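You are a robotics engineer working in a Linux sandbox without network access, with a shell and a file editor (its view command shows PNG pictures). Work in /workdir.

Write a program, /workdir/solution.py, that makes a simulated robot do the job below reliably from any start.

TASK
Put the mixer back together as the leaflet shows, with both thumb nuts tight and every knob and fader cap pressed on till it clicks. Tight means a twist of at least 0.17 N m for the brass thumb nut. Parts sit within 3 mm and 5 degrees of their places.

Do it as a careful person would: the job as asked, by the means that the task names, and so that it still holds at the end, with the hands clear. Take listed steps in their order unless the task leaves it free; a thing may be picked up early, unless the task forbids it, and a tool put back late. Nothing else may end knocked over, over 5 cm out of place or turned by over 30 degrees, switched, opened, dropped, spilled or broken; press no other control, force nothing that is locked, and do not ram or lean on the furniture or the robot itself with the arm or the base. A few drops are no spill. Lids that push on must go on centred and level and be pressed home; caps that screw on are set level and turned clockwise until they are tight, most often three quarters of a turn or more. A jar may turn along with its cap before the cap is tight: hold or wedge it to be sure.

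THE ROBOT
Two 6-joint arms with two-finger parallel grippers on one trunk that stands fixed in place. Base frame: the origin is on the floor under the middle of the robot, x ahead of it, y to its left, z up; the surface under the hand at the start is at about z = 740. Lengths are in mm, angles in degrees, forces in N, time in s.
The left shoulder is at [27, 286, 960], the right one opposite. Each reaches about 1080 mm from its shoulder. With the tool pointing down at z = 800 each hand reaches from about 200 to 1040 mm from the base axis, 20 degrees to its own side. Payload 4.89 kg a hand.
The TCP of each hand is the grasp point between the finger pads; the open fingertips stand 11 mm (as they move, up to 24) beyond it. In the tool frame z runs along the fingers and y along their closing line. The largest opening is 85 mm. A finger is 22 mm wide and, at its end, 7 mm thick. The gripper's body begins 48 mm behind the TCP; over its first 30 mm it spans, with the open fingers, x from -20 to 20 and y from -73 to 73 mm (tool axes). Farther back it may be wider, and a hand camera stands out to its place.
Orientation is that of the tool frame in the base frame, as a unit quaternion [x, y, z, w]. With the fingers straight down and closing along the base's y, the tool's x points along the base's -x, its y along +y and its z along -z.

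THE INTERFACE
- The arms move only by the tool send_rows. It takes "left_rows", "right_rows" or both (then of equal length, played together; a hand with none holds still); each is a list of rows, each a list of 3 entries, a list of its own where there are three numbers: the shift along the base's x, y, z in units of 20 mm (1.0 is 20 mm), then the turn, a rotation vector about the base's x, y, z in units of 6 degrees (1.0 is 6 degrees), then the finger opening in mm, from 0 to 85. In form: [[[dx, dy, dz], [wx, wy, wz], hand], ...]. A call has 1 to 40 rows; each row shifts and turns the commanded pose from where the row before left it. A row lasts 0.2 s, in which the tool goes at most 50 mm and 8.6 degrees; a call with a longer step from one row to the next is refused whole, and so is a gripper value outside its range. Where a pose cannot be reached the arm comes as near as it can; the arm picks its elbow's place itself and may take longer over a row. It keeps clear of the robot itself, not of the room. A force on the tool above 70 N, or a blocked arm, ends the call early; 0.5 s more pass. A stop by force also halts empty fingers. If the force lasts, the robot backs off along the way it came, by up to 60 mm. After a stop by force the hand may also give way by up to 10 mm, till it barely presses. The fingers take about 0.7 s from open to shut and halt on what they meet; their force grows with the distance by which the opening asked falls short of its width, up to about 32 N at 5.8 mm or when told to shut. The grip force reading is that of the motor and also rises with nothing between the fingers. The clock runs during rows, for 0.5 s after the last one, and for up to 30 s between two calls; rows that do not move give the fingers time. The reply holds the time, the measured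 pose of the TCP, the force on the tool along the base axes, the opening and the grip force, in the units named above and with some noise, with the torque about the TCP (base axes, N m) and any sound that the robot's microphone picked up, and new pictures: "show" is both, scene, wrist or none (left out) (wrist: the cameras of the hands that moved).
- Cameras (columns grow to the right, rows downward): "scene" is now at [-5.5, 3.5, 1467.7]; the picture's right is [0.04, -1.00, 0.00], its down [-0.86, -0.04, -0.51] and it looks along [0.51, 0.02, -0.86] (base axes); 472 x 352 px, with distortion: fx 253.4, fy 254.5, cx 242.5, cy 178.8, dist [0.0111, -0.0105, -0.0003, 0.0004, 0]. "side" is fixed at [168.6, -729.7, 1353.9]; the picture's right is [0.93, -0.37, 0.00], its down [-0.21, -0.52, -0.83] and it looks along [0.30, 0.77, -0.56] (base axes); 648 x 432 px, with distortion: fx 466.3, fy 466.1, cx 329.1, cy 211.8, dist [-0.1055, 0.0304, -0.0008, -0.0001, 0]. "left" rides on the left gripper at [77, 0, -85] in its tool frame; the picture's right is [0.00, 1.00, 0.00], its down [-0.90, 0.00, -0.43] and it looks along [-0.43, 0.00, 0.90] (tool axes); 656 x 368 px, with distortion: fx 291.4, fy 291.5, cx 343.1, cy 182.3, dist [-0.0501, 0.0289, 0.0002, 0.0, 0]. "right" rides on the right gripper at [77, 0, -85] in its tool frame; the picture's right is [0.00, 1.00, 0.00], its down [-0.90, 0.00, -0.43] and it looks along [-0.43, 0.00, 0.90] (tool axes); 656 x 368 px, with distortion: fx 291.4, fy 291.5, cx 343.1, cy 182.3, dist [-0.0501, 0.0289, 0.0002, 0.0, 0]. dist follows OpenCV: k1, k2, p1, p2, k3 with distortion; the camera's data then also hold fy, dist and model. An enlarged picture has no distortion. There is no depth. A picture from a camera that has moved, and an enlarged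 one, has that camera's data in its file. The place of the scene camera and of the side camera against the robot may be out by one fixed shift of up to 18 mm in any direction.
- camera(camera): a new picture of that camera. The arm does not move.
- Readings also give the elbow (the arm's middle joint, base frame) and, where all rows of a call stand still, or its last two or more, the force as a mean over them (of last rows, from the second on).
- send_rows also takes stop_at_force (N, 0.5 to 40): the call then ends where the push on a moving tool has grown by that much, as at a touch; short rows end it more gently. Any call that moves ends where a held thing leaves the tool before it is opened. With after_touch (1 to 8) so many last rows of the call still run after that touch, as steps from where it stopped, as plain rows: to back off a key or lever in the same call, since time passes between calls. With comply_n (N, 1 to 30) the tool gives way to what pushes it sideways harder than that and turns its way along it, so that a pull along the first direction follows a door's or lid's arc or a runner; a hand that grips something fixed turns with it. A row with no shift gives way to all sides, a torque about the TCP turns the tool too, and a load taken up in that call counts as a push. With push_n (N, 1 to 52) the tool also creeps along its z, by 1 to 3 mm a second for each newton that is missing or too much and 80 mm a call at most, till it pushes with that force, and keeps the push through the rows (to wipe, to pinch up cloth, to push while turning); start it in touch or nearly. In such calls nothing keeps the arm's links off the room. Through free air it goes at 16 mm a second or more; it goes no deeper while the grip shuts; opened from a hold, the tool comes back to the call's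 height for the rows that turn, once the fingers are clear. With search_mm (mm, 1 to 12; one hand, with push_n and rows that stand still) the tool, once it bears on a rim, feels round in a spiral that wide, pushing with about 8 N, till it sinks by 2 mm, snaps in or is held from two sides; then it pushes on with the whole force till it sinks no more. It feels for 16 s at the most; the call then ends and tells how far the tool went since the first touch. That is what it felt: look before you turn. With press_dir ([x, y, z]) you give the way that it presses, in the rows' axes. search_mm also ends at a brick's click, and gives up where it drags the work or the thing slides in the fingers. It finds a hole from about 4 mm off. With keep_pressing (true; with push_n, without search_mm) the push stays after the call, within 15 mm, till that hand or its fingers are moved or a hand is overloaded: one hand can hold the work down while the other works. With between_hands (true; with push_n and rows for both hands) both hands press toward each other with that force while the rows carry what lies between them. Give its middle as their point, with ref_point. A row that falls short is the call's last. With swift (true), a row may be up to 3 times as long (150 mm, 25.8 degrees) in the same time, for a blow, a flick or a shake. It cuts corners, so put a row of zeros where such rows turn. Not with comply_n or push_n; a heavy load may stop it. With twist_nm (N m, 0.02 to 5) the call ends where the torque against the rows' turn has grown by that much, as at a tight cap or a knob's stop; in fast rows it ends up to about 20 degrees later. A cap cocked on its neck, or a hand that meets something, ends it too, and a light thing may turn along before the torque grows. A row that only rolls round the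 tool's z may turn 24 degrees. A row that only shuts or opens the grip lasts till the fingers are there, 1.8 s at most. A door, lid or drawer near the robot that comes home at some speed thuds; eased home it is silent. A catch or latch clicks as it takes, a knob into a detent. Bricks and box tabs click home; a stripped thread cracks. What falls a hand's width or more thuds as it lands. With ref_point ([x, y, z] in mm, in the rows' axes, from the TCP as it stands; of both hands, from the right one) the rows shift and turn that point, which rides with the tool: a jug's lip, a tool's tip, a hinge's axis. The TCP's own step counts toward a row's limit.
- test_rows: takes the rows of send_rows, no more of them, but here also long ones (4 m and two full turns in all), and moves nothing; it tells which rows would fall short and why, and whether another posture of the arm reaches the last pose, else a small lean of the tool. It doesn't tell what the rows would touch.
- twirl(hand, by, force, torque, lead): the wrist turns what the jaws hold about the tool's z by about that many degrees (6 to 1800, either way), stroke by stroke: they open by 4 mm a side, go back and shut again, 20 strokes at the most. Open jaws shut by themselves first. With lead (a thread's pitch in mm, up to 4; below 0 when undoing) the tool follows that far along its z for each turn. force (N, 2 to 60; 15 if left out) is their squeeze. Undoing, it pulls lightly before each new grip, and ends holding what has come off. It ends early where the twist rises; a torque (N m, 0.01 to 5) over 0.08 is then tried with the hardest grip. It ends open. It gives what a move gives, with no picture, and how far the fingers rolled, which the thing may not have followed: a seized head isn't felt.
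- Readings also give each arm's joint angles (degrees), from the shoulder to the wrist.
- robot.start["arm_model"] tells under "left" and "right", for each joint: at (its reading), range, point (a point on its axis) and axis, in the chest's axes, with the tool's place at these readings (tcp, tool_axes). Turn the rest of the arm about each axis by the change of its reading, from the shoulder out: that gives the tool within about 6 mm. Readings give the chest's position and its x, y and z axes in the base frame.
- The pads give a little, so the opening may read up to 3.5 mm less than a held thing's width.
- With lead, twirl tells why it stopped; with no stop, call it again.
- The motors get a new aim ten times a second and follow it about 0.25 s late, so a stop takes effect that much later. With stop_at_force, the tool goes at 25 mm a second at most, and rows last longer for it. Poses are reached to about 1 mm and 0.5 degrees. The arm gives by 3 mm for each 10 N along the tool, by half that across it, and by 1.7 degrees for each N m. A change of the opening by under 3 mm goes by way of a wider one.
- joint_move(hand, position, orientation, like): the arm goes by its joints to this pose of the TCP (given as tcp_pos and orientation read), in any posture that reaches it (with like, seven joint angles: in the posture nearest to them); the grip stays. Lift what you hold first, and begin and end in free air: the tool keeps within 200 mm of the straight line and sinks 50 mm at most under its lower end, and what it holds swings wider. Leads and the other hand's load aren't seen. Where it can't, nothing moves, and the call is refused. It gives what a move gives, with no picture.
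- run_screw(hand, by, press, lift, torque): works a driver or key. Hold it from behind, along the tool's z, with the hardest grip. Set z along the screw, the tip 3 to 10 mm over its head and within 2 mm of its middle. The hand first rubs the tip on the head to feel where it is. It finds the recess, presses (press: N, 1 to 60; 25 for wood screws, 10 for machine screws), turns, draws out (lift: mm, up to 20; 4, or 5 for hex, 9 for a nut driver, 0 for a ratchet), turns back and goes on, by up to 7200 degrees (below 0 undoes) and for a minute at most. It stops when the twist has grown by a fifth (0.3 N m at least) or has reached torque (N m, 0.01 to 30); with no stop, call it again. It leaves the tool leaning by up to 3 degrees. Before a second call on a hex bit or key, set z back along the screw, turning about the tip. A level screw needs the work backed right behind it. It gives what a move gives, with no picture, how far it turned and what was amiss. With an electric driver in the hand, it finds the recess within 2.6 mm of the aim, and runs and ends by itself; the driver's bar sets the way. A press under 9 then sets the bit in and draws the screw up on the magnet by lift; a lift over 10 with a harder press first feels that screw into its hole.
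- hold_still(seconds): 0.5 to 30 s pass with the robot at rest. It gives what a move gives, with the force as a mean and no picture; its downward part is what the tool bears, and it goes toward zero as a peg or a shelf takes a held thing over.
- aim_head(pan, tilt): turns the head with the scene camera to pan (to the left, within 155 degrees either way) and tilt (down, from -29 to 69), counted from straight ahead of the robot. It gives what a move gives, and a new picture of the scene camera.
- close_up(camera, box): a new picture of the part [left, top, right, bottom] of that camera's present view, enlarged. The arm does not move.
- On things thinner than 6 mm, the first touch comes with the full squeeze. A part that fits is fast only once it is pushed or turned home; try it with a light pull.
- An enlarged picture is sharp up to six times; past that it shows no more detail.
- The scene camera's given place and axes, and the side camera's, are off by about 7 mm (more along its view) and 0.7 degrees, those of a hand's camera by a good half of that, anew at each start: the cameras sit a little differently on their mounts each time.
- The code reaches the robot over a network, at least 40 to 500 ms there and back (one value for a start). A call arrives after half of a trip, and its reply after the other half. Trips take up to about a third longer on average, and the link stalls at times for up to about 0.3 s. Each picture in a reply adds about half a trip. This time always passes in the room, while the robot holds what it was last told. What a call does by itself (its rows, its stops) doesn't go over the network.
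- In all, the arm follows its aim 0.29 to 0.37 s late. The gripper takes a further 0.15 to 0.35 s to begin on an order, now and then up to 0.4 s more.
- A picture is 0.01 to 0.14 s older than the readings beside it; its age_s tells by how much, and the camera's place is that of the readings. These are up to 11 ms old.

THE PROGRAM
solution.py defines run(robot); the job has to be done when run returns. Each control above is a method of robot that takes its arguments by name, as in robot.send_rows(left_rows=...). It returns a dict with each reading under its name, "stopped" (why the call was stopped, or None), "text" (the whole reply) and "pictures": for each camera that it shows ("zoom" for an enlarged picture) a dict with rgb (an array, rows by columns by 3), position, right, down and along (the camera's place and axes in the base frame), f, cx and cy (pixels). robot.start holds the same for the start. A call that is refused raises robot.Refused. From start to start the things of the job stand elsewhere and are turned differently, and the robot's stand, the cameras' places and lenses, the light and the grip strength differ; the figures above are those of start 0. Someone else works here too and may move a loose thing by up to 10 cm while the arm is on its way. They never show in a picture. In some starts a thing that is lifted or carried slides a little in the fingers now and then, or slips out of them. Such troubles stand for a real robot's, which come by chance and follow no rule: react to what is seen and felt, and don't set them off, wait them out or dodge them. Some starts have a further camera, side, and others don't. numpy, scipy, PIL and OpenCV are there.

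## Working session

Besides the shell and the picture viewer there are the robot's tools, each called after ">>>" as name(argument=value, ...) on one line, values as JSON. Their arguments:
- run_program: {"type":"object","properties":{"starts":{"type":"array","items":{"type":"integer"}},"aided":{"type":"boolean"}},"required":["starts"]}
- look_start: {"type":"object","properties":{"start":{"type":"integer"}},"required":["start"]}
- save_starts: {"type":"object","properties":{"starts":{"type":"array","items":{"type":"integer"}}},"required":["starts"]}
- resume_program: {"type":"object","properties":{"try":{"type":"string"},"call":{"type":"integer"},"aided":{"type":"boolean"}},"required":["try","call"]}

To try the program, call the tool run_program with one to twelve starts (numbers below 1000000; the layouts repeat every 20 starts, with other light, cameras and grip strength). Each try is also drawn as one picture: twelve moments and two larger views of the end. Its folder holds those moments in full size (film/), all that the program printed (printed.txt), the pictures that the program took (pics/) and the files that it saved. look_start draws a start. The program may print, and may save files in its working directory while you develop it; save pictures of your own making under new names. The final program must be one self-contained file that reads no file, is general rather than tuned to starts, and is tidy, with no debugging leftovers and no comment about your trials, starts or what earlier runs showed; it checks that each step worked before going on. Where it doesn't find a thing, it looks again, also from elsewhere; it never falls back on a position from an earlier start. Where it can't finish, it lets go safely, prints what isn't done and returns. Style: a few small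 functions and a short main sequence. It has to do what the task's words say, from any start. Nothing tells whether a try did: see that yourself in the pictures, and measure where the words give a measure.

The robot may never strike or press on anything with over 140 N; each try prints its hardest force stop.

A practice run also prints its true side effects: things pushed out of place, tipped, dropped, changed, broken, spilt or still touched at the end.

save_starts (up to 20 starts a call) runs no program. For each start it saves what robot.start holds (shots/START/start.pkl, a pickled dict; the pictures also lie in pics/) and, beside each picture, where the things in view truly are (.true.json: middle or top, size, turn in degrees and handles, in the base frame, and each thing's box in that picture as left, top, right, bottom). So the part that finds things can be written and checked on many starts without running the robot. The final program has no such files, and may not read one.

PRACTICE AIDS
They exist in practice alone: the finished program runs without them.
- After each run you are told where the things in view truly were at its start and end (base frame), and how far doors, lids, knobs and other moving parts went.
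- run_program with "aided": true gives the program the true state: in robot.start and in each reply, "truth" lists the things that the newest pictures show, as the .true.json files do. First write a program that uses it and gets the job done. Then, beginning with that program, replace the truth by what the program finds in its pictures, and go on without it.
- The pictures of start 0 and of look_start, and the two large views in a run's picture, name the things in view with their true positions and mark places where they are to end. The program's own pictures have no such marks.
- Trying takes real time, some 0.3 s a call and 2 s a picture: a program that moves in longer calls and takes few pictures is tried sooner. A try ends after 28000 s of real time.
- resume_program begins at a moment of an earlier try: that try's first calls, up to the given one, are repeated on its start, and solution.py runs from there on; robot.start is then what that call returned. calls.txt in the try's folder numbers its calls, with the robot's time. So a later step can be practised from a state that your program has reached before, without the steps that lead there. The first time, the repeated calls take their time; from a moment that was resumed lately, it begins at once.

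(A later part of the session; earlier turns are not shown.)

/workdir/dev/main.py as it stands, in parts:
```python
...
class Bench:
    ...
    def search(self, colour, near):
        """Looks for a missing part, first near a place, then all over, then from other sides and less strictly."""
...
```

>>> run_program(starts=[68,69,70,71,72,73,74,75,76,77,78,79])

```text
start 68: the program ran to its end; ended at 1154 s after 409 calls; force stops 0; side effects: none; picture: runs/029_start68/film.png
truly, at the start (base frame, mm): open mixer middle [475.0, 160.0, 770.0], turned -90.0 degrees; mixer faceplate middle [470.0, 370.0, 751.0], turned -91.0 degrees; brass thumb nut middle [504.0, -55.0, 747.0], turned 24.0 degrees; brass thumb nut middle [365.0, -65.0, 747.0], turned -170.0 degrees; red mixer knob middle [351.0, 9.0, 749.0], turned -12.0 degrees; red mixer knob middle [295.0, 69.0, 749.0], turned -22.0 degrees; red mixer knob middle [537.0, -121.0, 749.0], turned 20.0 degrees; red mixer knob middle [528.0, -3.0, 749.0], turned 123.0 degrees; blue mixer knob middle [396.0, -107.0, 749.0], turned 156.0 degrees; blue mixer knob middle [431.0, -13.0, 749.0], turned -119.0 degrees; blue mixer knob middle [440.0, -73.0, 749.0], turned 72.0 degrees; blue mixer knob middle [480.0, -1.0, 749.0], turned -132.0 degrees; green mixer knob middle [763.0, -49.0, 749.0], turned 98.0 degrees; green mixer knob middle [599.0, -11.0, 749.0], turned -107.0 degrees; green mixer knob middle [332.0, -142.0, 749.0], turned 166.0 degrees; green mixer knob middle [639.0, 283.0, 749.0], turned 11.0 degrees
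truly, at the end (base frame, mm): open mixer middle [475.0, 160.0, 770.0], turned -90.0 degrees; mixer faceplate middle [475.0, 159.0, 795.0], turned -90.0 degrees; brass thumb nut middle [584.0, 160.0, 794.0], turned 0.0 degrees; brass thumb nut middle [363.0, 160.0, 794.0], turned 152.0 degrees; red mixer knob middle [550.0, 179.0, 797.0], turned -89.0 degrees; red mixer knob middle [550.0, 217.0, 797.0], turned -90.0 degrees; red mixer knob middle [550.0, 141.0, 797.0], turned -91.0 degrees; red mixer knob middle [550.0, 103.0, 797.0], turned -90.0 degrees; blue mixer knob middle [517.0, 141.0, 797.0], turned -89.0 degrees; blue mixer knob middle [517.0, 217.0, 797.0], turned -89.0 degrees; blue mixer knob middle [517.0, 103.0, 797.0], turned -90.0 degrees; blue mixer knob middle [517.0, 179.0, 797.0], turned -89.0 degrees; green mixer knob middle [484.0, 141.0, 797.0], turned -89.0 degrees; green mixer knob middle [484.0, 217.0, 797.0], turned -88.0 degrees; green mixer knob middle [484.0, 179.0, 797.0], turned -91.0 degrees; green mixer knob middle [484.0, 103.0, 797.0], turned -89.0 degrees
The green knob at (57, 10.5): it has slid in the fingers
The mixer is together.

start 69: the program ran to its end; ended at 1255 s after 442 calls; force stops 0; side effects: none; picture: runs/029_start69/film.png
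truly, at the start (base frame, mm): open mixer middle [492.0, 197.0, 770.0], turned -86.0 degrees; mixer faceplate middle [479.0, 431.0, 751.0], turned -94.0 degrees; brass thumb nut middle [628.0, -37.0, 747.0], turned 56.0 degrees; brass thumb nut middle [503.0, -112.0, 747.0], turned -96.0 degrees; red mixer knob middle [322.0, 110.0, 749.0], turned -52.0 degrees; red mixer knob middle [613.0, -98.0, 749.0], turned -94.0 degrees; red mixer knob middle [503.0, -56.0, 749.0], turned -26.0 degrees; red mixer knob middle [671.0, -70.0, 749.0], turned 142.0 degrees; blue mixer knob middle [298.0, 207.0, 749.0], turned 93.0 degrees; blue mixer knob middle [345.0, 49.0, 749.0], turned 121.0 degrees; blue mixer knob middle [414.0, 31.0, 749.0], turned 101.0 degrees; blue mixer knob middle [296.0, 273.0, 749.0], turned -155.0 degrees; green mixer knob middle [575.0, 64.0, 749.0], turned 95.0 degrees; green mixer knob middle [514.0, 6.0, 749.0], turned -129.0 degrees; green mixer knob middle [341.0, -63.0, 749.0], turned -99.0 degrees; green mixer knob middle [464.0, 52.0, 749.0], turned -78.0 degrees
truly, at the end (base frame, mm): open mixer middle [492.0, 196.0, 770.0], turned -86.0 degrees; mixer faceplate middle [492.0, 196.0, 795.0], turned -86.0 degrees; brass thumb nut middle [601.0, 204.0, 794.0], turned 18.0 degrees; brass thumb nut middle [381.0, 188.0, 794.0], turned -129.0 degrees; red mixer knob middle [566.0, 221.0, 797.0], turned -87.0 degrees; red mixer knob middle [563.0, 259.0, 797.0], turned -86.0 degrees; red mixer knob middle [568.0, 183.0, 797.0], turned -86.0 degrees; red mixer knob middle [571.0, 145.0, 797.0], turned -86.0 degrees; blue mixer knob middle [538.0, 143.0, 797.0], turned -85.0 degrees; blue mixer knob middle [530.0, 256.0, 797.0], turned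 -86.0 degrees; blue mixer knob middle [533.0, 218.0, 797.0], turned -86.0 degrees; blue mixer knob middle [536.0, 180.0, 797.0], turned -86.0 degrees; green mixer knob middle [505.0, 140.0, 797.0], turned -84.0 degrees; green mixer knob middle [500.0, 216.0, 797.0], turned -85.0 degrees; green mixer knob middle [497.0, 254.0, 797.0], turned -84.0 degrees; green mixer knob middle [503.0, 178.0, 797.0], turned -85.0 degrees
The blue knob at (19, 43.5): it has slid in the fingers
The blue knob at (57, 43.5): it has slid in the fingers
The mixer is together.

start 70: the program ran to its end; ended at 1058 s after 409 calls; force stops 0; side effects: none; picture: runs/029_start70/film.png
truly, at the start (base frame, mm): open mixer middle [525.0, 102.0, 770.0], turned -91.0 degrees; mixer faceplate middle [546.0, 325.0, 751.0], turned -79.0 degrees; brass thumb nut middle [794.0, -132.0, 747.0], turned -122.0 degrees; brass thumb nut middle [587.0, -132.0, 747.0], turned 4.0 degrees; red mixer knob middle [326.0, -52.0, 749.0], turned 68.0 degrees; red mixer knob middle [631.0, -37.0, 749.0], turned -129.0 degrees; red mixer knob middle [678.0, -203.0, 749.0], turned 112.0 degrees; red mixer knob middle [471.0, -82.0, 749.0], turned -130.0 degrees; blue mixer knob middle [423.0, -75.0, 749.0], turned 42.0 degrees; blue mixer knob middle [414.0, -200.0, 749.0], turned 8.0 degrees; blue mixer knob middle [572.0, -61.0, 749.0], turned 24.0 degrees; blue mixer knob middle [335.0, 144.0, 749.0], turned 57.0 degrees; green mixer knob middle [351.0, -91.0, 749.0], turned -9.0 degrees; green mixer knob middle [363.0, 78.0, 749.0], turned -135.0 degrees; green mixer knob middle [541.0, -141.0, 749.0], turned -54.0 degrees; green mixer knob middle [399.0, -128.0, 749.0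], turned 54.0 degrees
truly, at the end (base frame, mm): open mixer middle [525.0, 101.0, 770.0], turned -91.0 degrees; mixer faceplate middle [524.0, 101.0, 795.0], turned -91.0 degrees; brass thumb nut middle [634.0, 99.0, 794.0], turned 124.0 degrees; brass thumb nut middle [413.0, 104.0, 794.0], turned -28.0 degrees; red mixer knob middle [599.0, 43.0, 797.0], turned -91.0 degrees; red mixer knob middle [600.0, 119.0, 797.0], turned -89.0 degrees; red mixer knob middle [599.0, 81.0, 797.0], turned -90.0 degrees; red mixer knob middle [601.0, 157.0, 797.0], turned -91.0 degrees; blue mixer knob middle [566.0, 81.0, 797.0], turned -91.0 degrees; blue mixer knob middle [568.0, 157.0, 797.0], turned -90.0 degrees; blue mixer knob middle [567.0, 119.0, 797.0], turned -91.0 degrees; blue mixer knob middle [566.0, 43.0, 797.0], turned -91.0 degrees; green mixer knob middle [534.0, 120.0, 797.0], turned -92.0 degrees; green mixer knob middle [533.0, 82.0, 797.0], turned -94.0 degrees; green mixer knob middle [535.0, 158.0, 797.0], turned -93.0 degrees; green mixer knob middle [533.0, 44.0, 797.0], turned -91.0 degrees
The red knob at (19, 76.5): it has slid in the fingers
The mixer is together.

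start 71: the program ran to its end; ended at 1066 s after 392 calls; force stops 0; side effects: none; picture: runs/029_start71/film.png
truly, at the start (base frame, mm): open mixer middle [450.0, 174.0, 770.0], turned 90.0 degrees; mixer faceplate middle [553.0, 391.0, 751.0], turned -92.0 degrees; brass thumb nut middle [681.0, 205.0, 747.0], turned -55.0 degrees; brass thumb nut middle [396.0, -135.0, 747.0], turned 175.0 degrees; red mixer knob middle [646.0, -18.0, 749.0], turned 1.0 degrees; red mixer knob middle [599.0, -81.0, 749.0], turned -180.0 degrees; red mixer knob middle [455.0, -1.0, 749.0], turned 138.0 degrees; red mixer knob middle [669.0, -125.0, 749.0], turned -141.0 degrees; blue mixer knob middle [460.0, -42.0, 749.0], turned 43.0 degrees; blue mixer knob middle [350.0, 9.0, 749.0], turned 21.0 degrees; blue mixer knob middle [410.0, -77.0, 749.0], turned -67.0 degrees; blue mixer knob middle [624.0, 217.0, 749.0], turned -108.0 degrees; green mixer knob middle [726.0, -31.0, 749.0], turned 160.0 degrees; green mixer knob middle [572.0, 55.0, 749.0], turned -9.0 degrees; green mixer knob middle [456.0, -145.0, 749.0], turned -4.0 degrees; green mixer knob middle [395.0, 0.0, 749.0], turned -62.0 degrees
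truly, at the end (base frame, mm): open mixer middle [449.0, 174.0, 770.0], turned 89.0 degrees; mixer faceplate middle [450.0, 175.0, 795.0], turned 89.0 degrees; brass thumb nut middle [340.0, 175.0, 794.0], turned -88.0 degrees; brass thumb nut middle [561.0, 173.0, 794.0], turned 144.0 degrees; red mixer knob middle [374.0, 194.0, 797.0], turned 90.0 degrees; red mixer knob middle [374.0, 156.0, 797.0], turned 91.0 degrees; red mixer knob middle [375.0, 232.0, 797.0], turned 90.0 degrees; red mixer knob middle [374.0, 118.0, 797.0], turned 89.0 degrees; blue mixer knob middle [408.0, 232.0, 797.0], turned 89.0 degrees; blue mixer knob middle [407.0, 194.0, 797.0], turned 89.0 degrees; blue mixer knob middle [407.0, 156.0, 797.0], turned 90.0 degrees; blue mixer knob middle [407.0, 118.0, 797.0], turned 90.0 degrees; green mixer knob middle [441.0, 231.0, 797.0], turned 91.0 degrees; green mixer knob middle [440.0, 117.0, 797.0], turned 90.0 degrees; green mixer knob middle [440.0, 193.0, 797.0], turned 89.0 degrees; green mixer knob middle [440.0, 155.0, 797.0], turned 90.0 degrees
The mixer is together.

start 72: the program ran to its end; ended at 1308 s after 449 calls; force stops 0; side effects: none; picture: runs/029_start72/film.png
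truly, at the start (base frame, mm): open mixer middle [426.0, 167.0, 770.0], turned -90.0 degrees; mixer faceplate middle [389.0, 395.0, 751.0], turned -98.0 degrees; brass thumb nut middle [662.0, -116.0, 747.0], turned -138.0 degrees; brass thumb nut middle [477.0, 26.0, 747.0], turned -74.0 degrees; red mixer knob middle [364.0, -39.0, 749.0], turned 76.0 degrees; red mixer knob middle [263.0, -44.0, 749.0], turned 8.0 degrees; red mixer knob middle [229.0, 91.0, 749.0], turned -68.0 degrees; red mixer knob middle [248.0, -80.0, 749.0], turned -102.0 degrees; blue mixer knob middle [495.0, -51.0, 749.0], turned -140.0 degrees; blue mixer knob middle [417.0, -134.0, 749.0], turned -44.0 degrees; blue mixer knob middle [237.0, 180.0, 749.0], turned 145.0 degrees; blue mixer knob middle [303.0, -43.0, 749.0], turned -146.0 degrees; green mixer knob middle [547.0, -82.0, 749.0], turned -14.0 degrees; green mixer knob middle [313.0, -133.0, 749.0], turned 89.0 degrees; green mixer knob middle [545.0, -24.0, 749.0], turned 178.0 degrees; green mixer knob middle [435.0, 28.0, 749.0], turned 55.0 degrees
truly, at the end (base frame, mm): open mixer middle [425.0, 167.0, 770.0], turned -90.0 degrees; mixer faceplate middle [425.0, 167.0, 795.0], turned -90.0 degrees; brass thumb nut middle [313.0, 168.0, 794.0], turned -171.0 degrees; brass thumb nut middle [534.0, 166.0, 794.0], turned 180.0 degrees; red mixer knob middle [500.0, 147.0, 797.0], turned -88.0 degrees; red mixer knob middle [500.0, 185.0, 797.0], turned -90.0 degrees; red mixer knob middle [500.0, 109.0, 797.0], turned -91.0 degrees; red mixer knob middle [501.0, 223.0, 797.0], turned -91.0 degrees; blue mixer knob middle [468.0, 224.0, 797.0], turned -89.0 degrees; blue mixer knob middle [467.0, 186.0, 797.0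], turned -91.0 degrees; blue mixer knob middle [467.0, 110.0, 797.0], turned -91.0 degrees; blue mixer knob middle [467.0, 148.0, 797.0], turned -91.0 degrees; green mixer knob middle [435.0, 224.0, 797.0], turned -90.0 degrees; green mixer knob middle [434.0, 110.0, 797.0], turned -90.0 degrees; green mixer knob middle [434.0, 186.0, 797.0], turned -91.0 degrees; green mixer knob middle [434.0, 148.0, 797.0], turned -90.0 degrees
The blue knob at (-57, 43.5): the fingers did not close on it
The orange fader cap at (-19, -72.7): it has slid in the fingers
The mixer is together.

start 73: the program ran to its end; ended at 962 s after 351 calls; force stops 0; side effects: none; picture: runs/029_start73/film.png
truly, at the start (base frame, mm): open mixer middle [437.0, 111.0, 770.0], turned -92.0 degrees; mixer faceplate middle [410.0, 333.0, 751.0], turned 82.0 degrees; brass thumb nut middle [598.0, -26.0, 747.0], turned 24.0 degrees; brass thumb nut middle [518.0, -82.0, 747.0], turned -76.0 degrees; red mixer knob middle [551.0, -40.0, 749.0], turned -161.0 degrees; red mixer knob middle [256.0, 81.0, 749.0], turned -131.0 degrees; red mixer knob middle [285.0, -78.0, 749.0], turned -43.0 degrees; red mixer knob middle [391.0, -95.0, 749.0], turned -77.0 degrees; blue mixer knob middle [279.0, -174.0, 749.0], turned -137.0 degrees; blue mixer knob middle [448.0, -100.0, 749.0], turned -27.0 degrees; blue mixer knob middle [666.0, -128.0, 749.0], turned -34.0 degrees; blue mixer knob middle [411.0, -58.0, 749.0], turned -99.0 degrees; green mixer knob middle [646.0, -172.0, 749.0], turned -113.0 degrees; green mixer knob middle [220.0, 5.0, 749.0], turned -173.0 degrees; green mixer knob middle [608.0, -145.0, 749.0], turned -4.0 degrees; green mixer knob middle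 [384.0, -155.0, 749.0], turned 136.0 degrees
truly, at the end (base frame, mm): open mixer middle [436.0, 110.0, 770.0], turned -92.0 degrees; mixer faceplate middle [436.0, 110.0, 795.0], turned -92.0 degrees; brass thumb nut middle [324.0, 114.0, 794.0], turned 1.0 degrees; brass thumb nut middle [545.0, 107.0, 794.0], turned -91.0 degrees; red mixer knob middle [509.0, 51.0, 797.0], turned -92.0 degrees; red mixer knob middle [512.0, 127.0, 797.0], turned -92.0 degrees; red mixer knob middle [510.0, 89.0, 797.0], turned -93.0 degrees; red mixer knob middle [513.0, 165.0, 797.0], turned -93.0 degrees; blue mixer knob middle [479.0, 128.0, 797.0], turned -91.0 degrees; blue mixer knob middle [477.0, 90.0, 797.0], turned -93.0 degrees; blue mixer knob middle [476.0, 52.0, 797.0], turned -92.0 degrees; blue mixer knob middle [480.0, 166.0, 797.0], turned -93.0 degrees; green mixer knob middle [447.0, 167.0, 797.0], turned -91.0 degrees; green mixer knob middle [446.0, 129.0, 797.0], turned -91.0 degrees; green mixer knob middle [444.0, 91.0, 797.0], turned -92.0 degrees; green mixer knob middle [443.0, 53.0, 797.0], turned -92.0 degrees
The mixer is together.

start 74: the program ran to its end; ended at 1097 s after 425 calls; force stops 0; side effects: none; picture: runs/029_start74/film.png
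truly, at the start (base frame, mm): open mixer middle [552.0, 99.0, 770.0], turned -89.0 degrees; mixer faceplate middle [500.0, 337.0, 751.0], turned 82.0 degrees; brass thumb nut middle [407.0, -50.0, 747.0], turned 146.0 degrees; brass thumb nut middle [481.0, -152.0, 747.0], turned 10.0 degrees; red mixer knob middle [318.0, 102.0, 749.0], turned -108.0 degrees; red mixer knob middle [600.0, -114.0, 749.0], turned 137.0 degrees; red mixer knob middle [351.0, 192.0, 749.0], turned -37.0 degrees; red mixer knob middle [551.0, -40.0, 749.0], turned 116.0 degrees; blue mixer knob middle [640.0, -128.0, 749.0], turned 15.0 degrees; blue mixer knob middle [435.0, -161.0, 749.0], turned 103.0 degrees; blue mixer knob middle [465.0, -39.0, 749.0], turned 37.0 degrees; blue mixer knob middle [364.0, -189.0, 749.0], turned 122.0 degrees; green mixer knob middle [601.0, -34.0, 749.0], turned 80.0 degrees; green mixer knob middle [348.0, -86.0, 749.0], turned 119.0 degrees; green mixer knob middle [364.0, 10.0, 749.0], turned -50.0 degrees; green mixer knob middle [682.0, -49.0, 749.0], turned -34.0 degrees
truly, at the end (base frame, mm): open mixer middle [552.0, 98.0, 770.0], turned -89.0 degrees; mixer faceplate middle [551.0, 99.0, 795.0], turned -89.0 degrees; brass thumb nut middle [661.0, 100.0, 794.0], turned 107.0 degrees; brass thumb nut middle [440.0, 96.0, 794.0], turned -19.0 degrees; red mixer knob middle [626.0, 156.0, 797.0], turned -89.0 degrees; red mixer knob middle [627.0, 118.0, 797.0], turned -88.0 degrees; red mixer knob middle [628.0, 42.0, 797.0], turned -90.0 degrees; red mixer knob middle [627.0, 80.0, 797.0], turned -89.0 degrees; blue mixer knob middle [593.0, 156.0, 797.0], turned -89.0 degrees; blue mixer knob middle [595.0, 42.0, 797.0], turned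 -88.0 degrees; blue mixer knob middle [594.0, 118.0, 797.0], turned -89.0 degrees; blue mixer knob middle [594.0, 80.0, 797.0], turned -88.0 degrees; green mixer knob middle [562.0, 41.0, 797.0], turned -89.0 degrees; green mixer knob middle [561.0, 79.0, 797.0], turned -90.0 degrees; green mixer knob middle [560.0, 155.0, 797.0], turned -87.0 degrees; green mixer knob middle [561.0, 117.0, 797.0], turned -91.0 degrees
The blue knob at (-19, 43.5): the fingers did not close on it
The mixer is together.

start 75: the program ran to its end; ended at 1124 s after 360 calls; force stops 0; side effects: none; picture: runs/029_start75/film.png
truly, at the start (base frame, mm): open mixer middle [476.0, -3.0, 770.0], turned -89.0 degrees; mixer faceplate middle [420.0, 235.0, 751.0], turned -97.0 degrees; brass thumb nut middle [597.0, -175.0, 747.0], turned 70.0 degrees; brass thumb nut middle [664.0, -300.0, 747.0], turned 155.0 degrees; red mixer knob middle [542.0, -340.0, 749.0], turned 1.0 degrees; red mixer knob middle [383.0, -299.0, 749.0], turned -127.0 degrees; red mixer knob middle [301.0, -82.0, 749.0], turned -79.0 degrees; red mixer knob middle [414.0, -241.0, 749.0], turned 176.0 degrees; blue mixer knob middle [620.0, -250.0, 749.0], turned 26.0 degrees; blue mixer knob middle [338.0, -262.0, 749.0], turned 158.0 degrees; blue mixer knob middle [552.0, -189.0, 749.0], turned -118.0 degrees; blue mixer knob middle [587.0, -309.0, 749.0], turned 86.0 degrees; green mixer knob middle [476.0, -173.0, 749.0], turned 69.0 degrees; green mixer knob middle [639.0, 10.0, 749.0], turned 34.0 degrees; green mixer knob middle [345.0, -167.0, 749.0], turned 85.0 degrees; green mixer knob middle [357.0, -207.0, 749.0], turned -89.0 degrees
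truly, at the end (base frame, mm): open mixer middle [476.0, -4.0, 770.0], turned -90.0 degrees; mixer faceplate middle [475.0, -4.0, 795.0], turned -90.0 degrees; brass thumb nut middle [585.0, -3.0, 794.0], turned 41.0 degrees; brass thumb nut middle [364.0, -5.0, 794.0], turned 123.0 degrees; red mixer knob middle [551.0, -60.0, 797.0], turned -90.0 degrees; red mixer knob middle [551.0, 16.0, 797.0], turned -88.0 degrees; red mixer knob middle [550.0, 54.0, 797.0], turned -90.0 degrees; red mixer knob middle [551.0, -22.0, 797.0], turned -89.0 degrees; blue mixer knob middle [518.0, -22.0, 797.0], turned -90.0 degrees; blue mixer knob middle [518.0, 16.0, 797.0], turned -90.0 degrees; blue mixer knob middle [517.0, 54.0, 797.0], turned -88.0 degrees; blue mixer knob middle [518.0, -60.0, 797.0], turned -88.0 degrees; green mixer knob middle [485.0, 15.0, 797.0], turned -89.0 degrees; green mixer knob middle [485.0, -61.0, 797.0], turned -91.0 degrees; green mixer knob middle [485.0, -23.0, 797.0], turned -89.0 degrees; green mixer knob middle [484.0, 53.0, 797.0], turned -90.0 degrees
The mixer is together.

start 76: the program ran to its end; ended at 990 s after 369 calls; force stops 0; side effects: none; picture: runs/029_start76/film.png
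truly, at the start (base frame, mm): open mixer middle [525.0, 110.0, 770.0], turned -90.0 degrees; mixer faceplate middle [495.0, 344.0, 751.0], turned -94.0 degrees; brass thumb nut middle [647.0, -262.0, 747.0], turned -2.0 degrees; brass thumb nut middle [595.0, -49.0, 747.0], turned -167.0 degrees; red mixer knob middle [359.0, 170.0, 749.0], turned -166.0 degrees; red mixer knob middle [503.0, -22.0, 749.0], turned -46.0 degrees; red mixer knob middle [425.0, -53.0, 749.0], turned -41.0 degrees; red mixer knob middle [355.0, -144.0, 749.0], turned -125.0 degrees; blue mixer knob middle [330.0, 98.0, 749.0], turned 76.0 degrees; blue mixer knob middle [408.0, -209.0, 749.0], turned 156.0 degrees; blue mixer knob middle [426.0, -156.0, 749.0], turned -1.0 degrees; blue mixer knob middle [677.0, -25.0, 749.0], turned -167.0 degrees; green mixer knob middle [568.0, -143.0, 749.0], turned 177.0 degrees; green mixer knob middle [690.0, -143.0, 749.0], turned 2.0 degrees; green mixer knob middle [424.0, -99.0, 749.0], turned 2.0 degrees; green mixer knob middle [345.0, -97.0, 749.0], turned 42.0 degrees
truly, at the end (base frame, mm): open mixer middle [525.0, 109.0, 770.0], turned -90.0 degrees; mixer faceplate middle [524.0, 110.0, 795.0], turned -90.0 degrees; brass thumb nut middle [634.0, 109.0, 794.0], turned -27.0 degrees; brass thumb nut middle [413.0, 110.0, 794.0], turned 180.0 degrees; red mixer knob middle [599.0, 52.0, 797.0], turned -90.0 degrees; red mixer knob middle [599.0, 90.0, 797.0], turned -92.0 degrees; red mixer knob middle [600.0, 128.0, 797.0], turned -91.0 degrees; red mixer knob middle [600.0, 166.0, 797.0], turned -89.0 degrees; blue mixer knob middle [566.0, 52.0, 797.0], turned -90.0 degrees; blue mixer knob middle [566.0, 90.0, 797.0],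 turned -90.0 degrees; blue mixer knob middle [567.0, 128.0, 797.0], turned -89.0 degrees; blue mixer knob middle [567.0, 166.0, 797.0], turned -91.0 degrees; green mixer knob middle [533.0, 90.0, 797.0], turned -91.0 degrees; green mixer knob middle [534.0, 128.0, 797.0], turned -91.0 degrees; green mixer knob middle [534.0, 166.0, 797.0], turned -91.0 degrees; green mixer knob middle [533.0, 52.0, 797.0], turned -90.0 degrees
The mixer is together.

start 77: the program ran to its end; ended at 1004 s after 387 calls; force stops 0; side effects: none; picture: runs/029_start77/film.png
truly, at the start (base frame, mm): open mixer middle [475.0, 60.0, 770.0], turned -90.0 degrees; mixer faceplate middle [449.0, 273.0, 751.0], turned -86.0 degrees; brass thumb nut middle [286.0, -24.0, 747.0], turned 169.0 degrees; brass thumb nut middle [599.0, -289.0, 747.0], turned -37.0 degrees; red mixer knob middle [634.0, -144.0, 749.0], turned 7.0 degrees; red mixer knob middle [333.0, -209.0, 749.0], turned -39.0 degrees; red mixer knob middle [464.0, -190.0, 749.0], turned -5.0 degrees; red mixer knob middle [410.0, -127.0, 749.0], turned 156.0 degrees; blue mixer knob middle [590.0, -126.0, 749.0], turned 69.0 degrees; blue mixer knob middle [306.0, -129.0, 749.0], turned -65.0 degrees; blue mixer knob middle [307.0, 26.0, 749.0], turned -174.0 degrees; blue mixer knob middle [641.0, -269.0, 749.0], turned 159.0 degrees; green mixer knob middle [555.0, -268.0, 749.0], turned 77.0 degrees; green mixer knob middle [649.0, -211.0, 749.0], turned 165.0 degrees; green mixer knob middle [425.0, -67.0, 749.0], turned 7.0 degrees; green mixer knob middle [457.0, -131.0, 749.0], turned 121.0 degrees
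truly, at the end (base frame, mm): open mixer middle [474.0, 59.0, 770.0], turned -90.0 degrees; mixer faceplate middle [474.0, 59.0, 795.0], turned -90.0 degrees; brass thumb nut middle [583.0, 59.0, 794.0], turned 153.0 degrees; brass thumb nut middle [362.0, 59.0, 794.0], turned -59.0 degrees; red mixer knob middle [549.0, 40.0, 797.0], turned -92.0 degrees; red mixer knob middle [549.0, 116.0, 797.0], turned -90.0 degrees; red mixer knob middle [549.0, 78.0, 797.0], turned -88.0 degrees; red mixer knob middle [549.0, 2.0, 797.0], turned -89.0 degrees; blue mixer knob middle [516.0, 2.0, 797.0], turned -90.0 degrees; blue mixer knob middle [516.0, 116.0, 797.0], turned -92.0 degrees; blue mixer knob middle [516.0, 40.0, 797.0], turned -91.0 degrees; blue mixer knob middle [516.0, 78.0, 797.0], turned -92.0 degrees; green mixer knob middle [483.0, 2.0, 797.0], turned -90.0 degrees; green mixer knob middle [483.0, 116.0, 797.0], turned -92.0 degrees; green mixer knob middle [483.0, 78.0, 797.0], turned -91.0 degrees; green mixer knob middle [483.0, 40.0, 797.0], turned -91.0 degrees
The mixer is together.

start 78: the program ran to its end; ended at 1517 s after 575 calls; force stops 0; side effects: none; picture: runs/029_start78/film.png
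truly, at the start (base frame, mm): open mixer middle [475.0, 10.0, 770.0], turned -90.0 degrees; mixer faceplate middle [414.0, 222.0, 751.0], turned 83.0 degrees; brass thumb nut middle [544.0, -372.0, 747.0], turned -54.0 degrees; brass thumb nut middle [609.0, -370.0, 747.0], turned -57.0 degrees; red mixer knob middle [305.0, -154.0, 749.0], turned 88.0 degrees; red mixer knob middle [301.0, -308.0, 749.0], turned 142.0 degrees; red mixer knob middle [299.0, 67.0, 749.0], turned 2.0 degrees; red mixer knob middle [459.0, -173.0, 749.0], turned 135.0 degrees; blue mixer knob middle [487.0, -237.0, 749.0], turned 18.0 degrees; blue mixer knob middle [306.0, -62.0, 749.0], turned 178.0 degrees; blue mixer knob middle [648.0, -298.0, 749.0], turned 15.0 degrees; blue mixer knob middle [331.0, -190.0, 749.0], turned 132.0 degrees; green mixer knob middle [431.0, -224.0, 749.0], turned -144.0 degrees; green mixer knob middle [643.0, -148.0, 749.0], turned 8.0 degrees; green mixer knob middle [638.0, 15.0, 749.0], turned 130.0 degrees; green mixer knob middle [460.0, -293.0, 749.0], turned 18.0 degrees
truly, at the end (base frame, mm): open mixer middle [474.0, 9.0, 770.0], turned -90.0 degrees; mixer faceplate middle [474.0, 9.0, 795.0], turned -90.0 degrees; brass thumb nut middle [362.0, 10.0, 794.0], turned -87.0 degrees; brass thumb nut middle [583.0, 9.0, 794.0], turned -103.0 degrees; red mixer knob middle [549.0, -10.0, 797.0], turned -91.0 degrees; red mixer knob middle [549.0, -48.0, 797.0], turned -89.0 degrees; red mixer knob middle [549.0, 28.0, 797.0], turned -89.0 degrees; red mixer knob middle [550.0, 66.0, 797.0], turned -91.0 degrees; blue mixer knob middle [516.0, 28.0, 797.0], turned -90.0 degrees; blue mixer knob middle [516.0, -48.0, 797.0], turned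 -91.0 degrees; blue mixer knob middle [517.0, 66.0, 797.0], turned -89.0 degrees; blue mixer knob middle [516.0, -10.0, 797.0], turned -91.0 degrees; green mixer knob middle [484.0, 66.0, 797.0], turned -90.0 degrees; green mixer knob middle [483.0, 28.0, 797.0], turned -89.0 degrees; green mixer knob middle [483.0, -48.0, 797.0], turned -91.0 degrees; green mixer knob middle [483.0, -10.0, 797.0], turned -89.0 degrees
The faceplate: the fingers missed the meter bridge
The brass thumb nut at (0, -110.5): it has slipped out of the fingers
The orange fader cap at (19, -59.2): it does not click on
The red knob at (19, 76.5): it has slid in the fingers
The green knob at (57, 10.5): it has slid in the fingers
The mixer is together.

start 79: the program ran to its end; ended at 1077 s after 398 calls; force stops 0; side effects: none; picture: runs/029_start79/film.png
truly, at the start (base frame, mm): open mixer middle [409.0, 53.0, 770.0], turned -86.0 degrees; mixer faceplate middle [388.0, 294.0, 751.0], turned -85.0 degrees; brass thumb nut middle [565.0, -87.0, 747.0], turned -143.0 degrees; brass thumb nut middle [409.0, -163.0, 747.0], turned -180.0 degrees; red mixer knob middle [324.0, -193.0, 749.0], turned 90.0 degrees; red mixer knob middle [286.0, -171.0, 749.0], turned -147.0 degrees; red mixer knob middle [219.0, -145.0, 749.0], turned 170.0 degrees; red mixer knob middle [642.0, -239.0, 749.0], turned -47.0 degrees; blue mixer knob middle [282.0, -86.0, 749.0], turned 171.0 degrees; blue mixer knob middle [522.0, -128.0, 749.0], turned 102.0 degrees; blue mixer knob middle [570.0, -194.0, 749.0], turned 74.0 degrees; blue mixer knob middle [514.0, -178.0, 749.0], turned 6.0 degrees; green mixer knob middle [460.0, -157.0, 749.0], turned -89.0 degrees;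 green mixer knob middle [358.0, -88.0, 749.0], turned 95.0 degrees; green mixer knob middle [557.0, -240.0, 749.0], turned -104.0 degrees; green mixer knob middle [411.0, -97.0, 749.0], turned -141.0 degrees
truly, at the end (base frame, mm): open mixer middle [408.0, 52.0, 770.0], turned -86.0 degrees; mixer faceplate middle [408.0, 52.0, 795.0], turned -86.0 degrees; brass thumb nut middle [296.0, 44.0, 794.0], turned -163.0 degrees; brass thumb nut middle [517.0, 60.0, 794.0], turned 156.0 degrees; red mixer knob middle [487.0, 0.0, 797.0], turned -87.0 degrees; red mixer knob middle [479.0, 114.0, 797.0], turned -87.0 degrees; red mixer knob middle [482.0, 76.0, 797.0], turned -87.0 degrees; red mixer knob middle [484.0, 38.0, 797.0], turned -86.0 degrees; blue mixer knob middle [449.0, 74.0, 797.0], turned -86.0 degrees; blue mixer knob middle [454.0, -2.0, 797.0], turned -84.0 degrees; blue mixer knob middle [451.0, 36.0, 797.0], turned -85.0 degrees; blue mixer knob middle [446.0, 112.0, 797.0], turned -85.0 degrees; green mixer knob middle [413.0, 109.0, 797.0], turned -86.0 degrees; green mixer knob middle [421.0, -4.0, 797.0], turned -87.0 degrees; green mixer knob middle [419.0, 34.0, 797.0], turned -86.0 degrees; green mixer knob middle [416.0, 72.0, 797.0], turned -86.0 degrees
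The red knob at (-57, 76.5): the fingers did not close on it
The green knob at (57, 10.5): it has slid in the fingers
The mixer is together.
```

```bash
cd /workdir; cmp solution.py dev/main.py && echo same; cat > dev/ends.py <<'E'
import sys,glob,re
from PIL import Image,ImageDraw
ds=sorted(glob.glob('runs/%s_start*'%sys.argv[1]),key=lambda d:int(d.split('start')[1]))
S=88
im=Image.new('RGB',(16*S+30,(S+3)*len(ds)),'white')
for k,d in enumerate(ds):
    fs=sorted(glob.glob(d+'/pics/*_zoom.png'),key=lambda f:int(re.search(r'(\d+)_zoom',f).group(1)))[-16:]
    for i,f in enumerate(fs): im.paste(Image.open(f).convert('RGB').point(lambda v:int(255*(v/255)**0.7)).resize((S,S),Image.LANCZOS),(30+i*S,k*(S+3)))
    ImageDraw.Draw(im).text((4,k*(S+3)+35),d.split('start')[1],fill='black')
im.save('pics/a.png')
E
python3 dev/ends.py 029; cat runs/029_start78/printed.txt
```

```text
same
The faceplate: the fingers missed the meter bridge
The brass thumb nut at (0, -110.5): it has slipped out of the fingers
The orange fader cap at (19, -59.2): it does not click on
The red knob at (19, 76.5): it has slid in the fingers
The green knob at (57, 10.5): it has slid in the fingers
The mixer is together.
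```

View /workdir/pics/a.png

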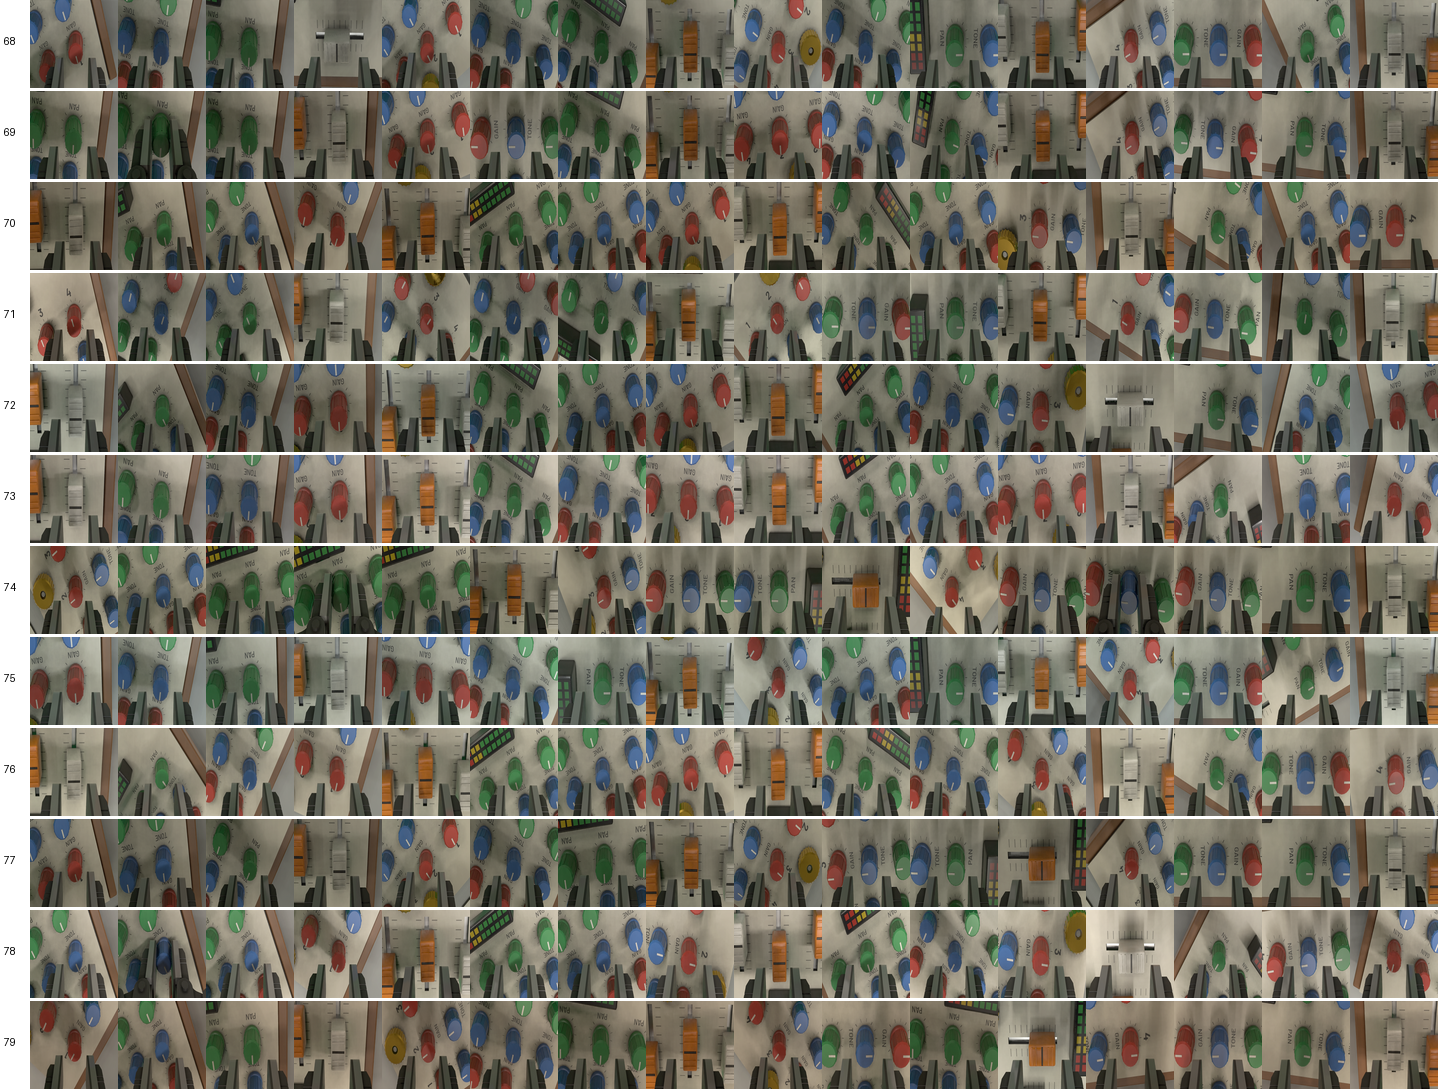

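```bash
cd /workdir; python3 - <<'E'
import glob,re
from PIL import Image
im=Image.new('RGB',(6*150,2*152),'white')
for k,s in enumerate((74,78)):
    fs=sorted(glob.glob('runs/029_start%d/pics/*_zoom.png'%s),key=lambda f:int(re.search(r'(\d+)_zoom',f).group(1)))[-21:-15]
    for i,f in enumerate(fs): im.paste(Image.open(f).convert('RGB').point(lambda v:int(255*(v/255)**0.7)).resize((150,150)),(i*150,k*152))
im.save('pics/b.png')
E
```

```text
(no output)
```

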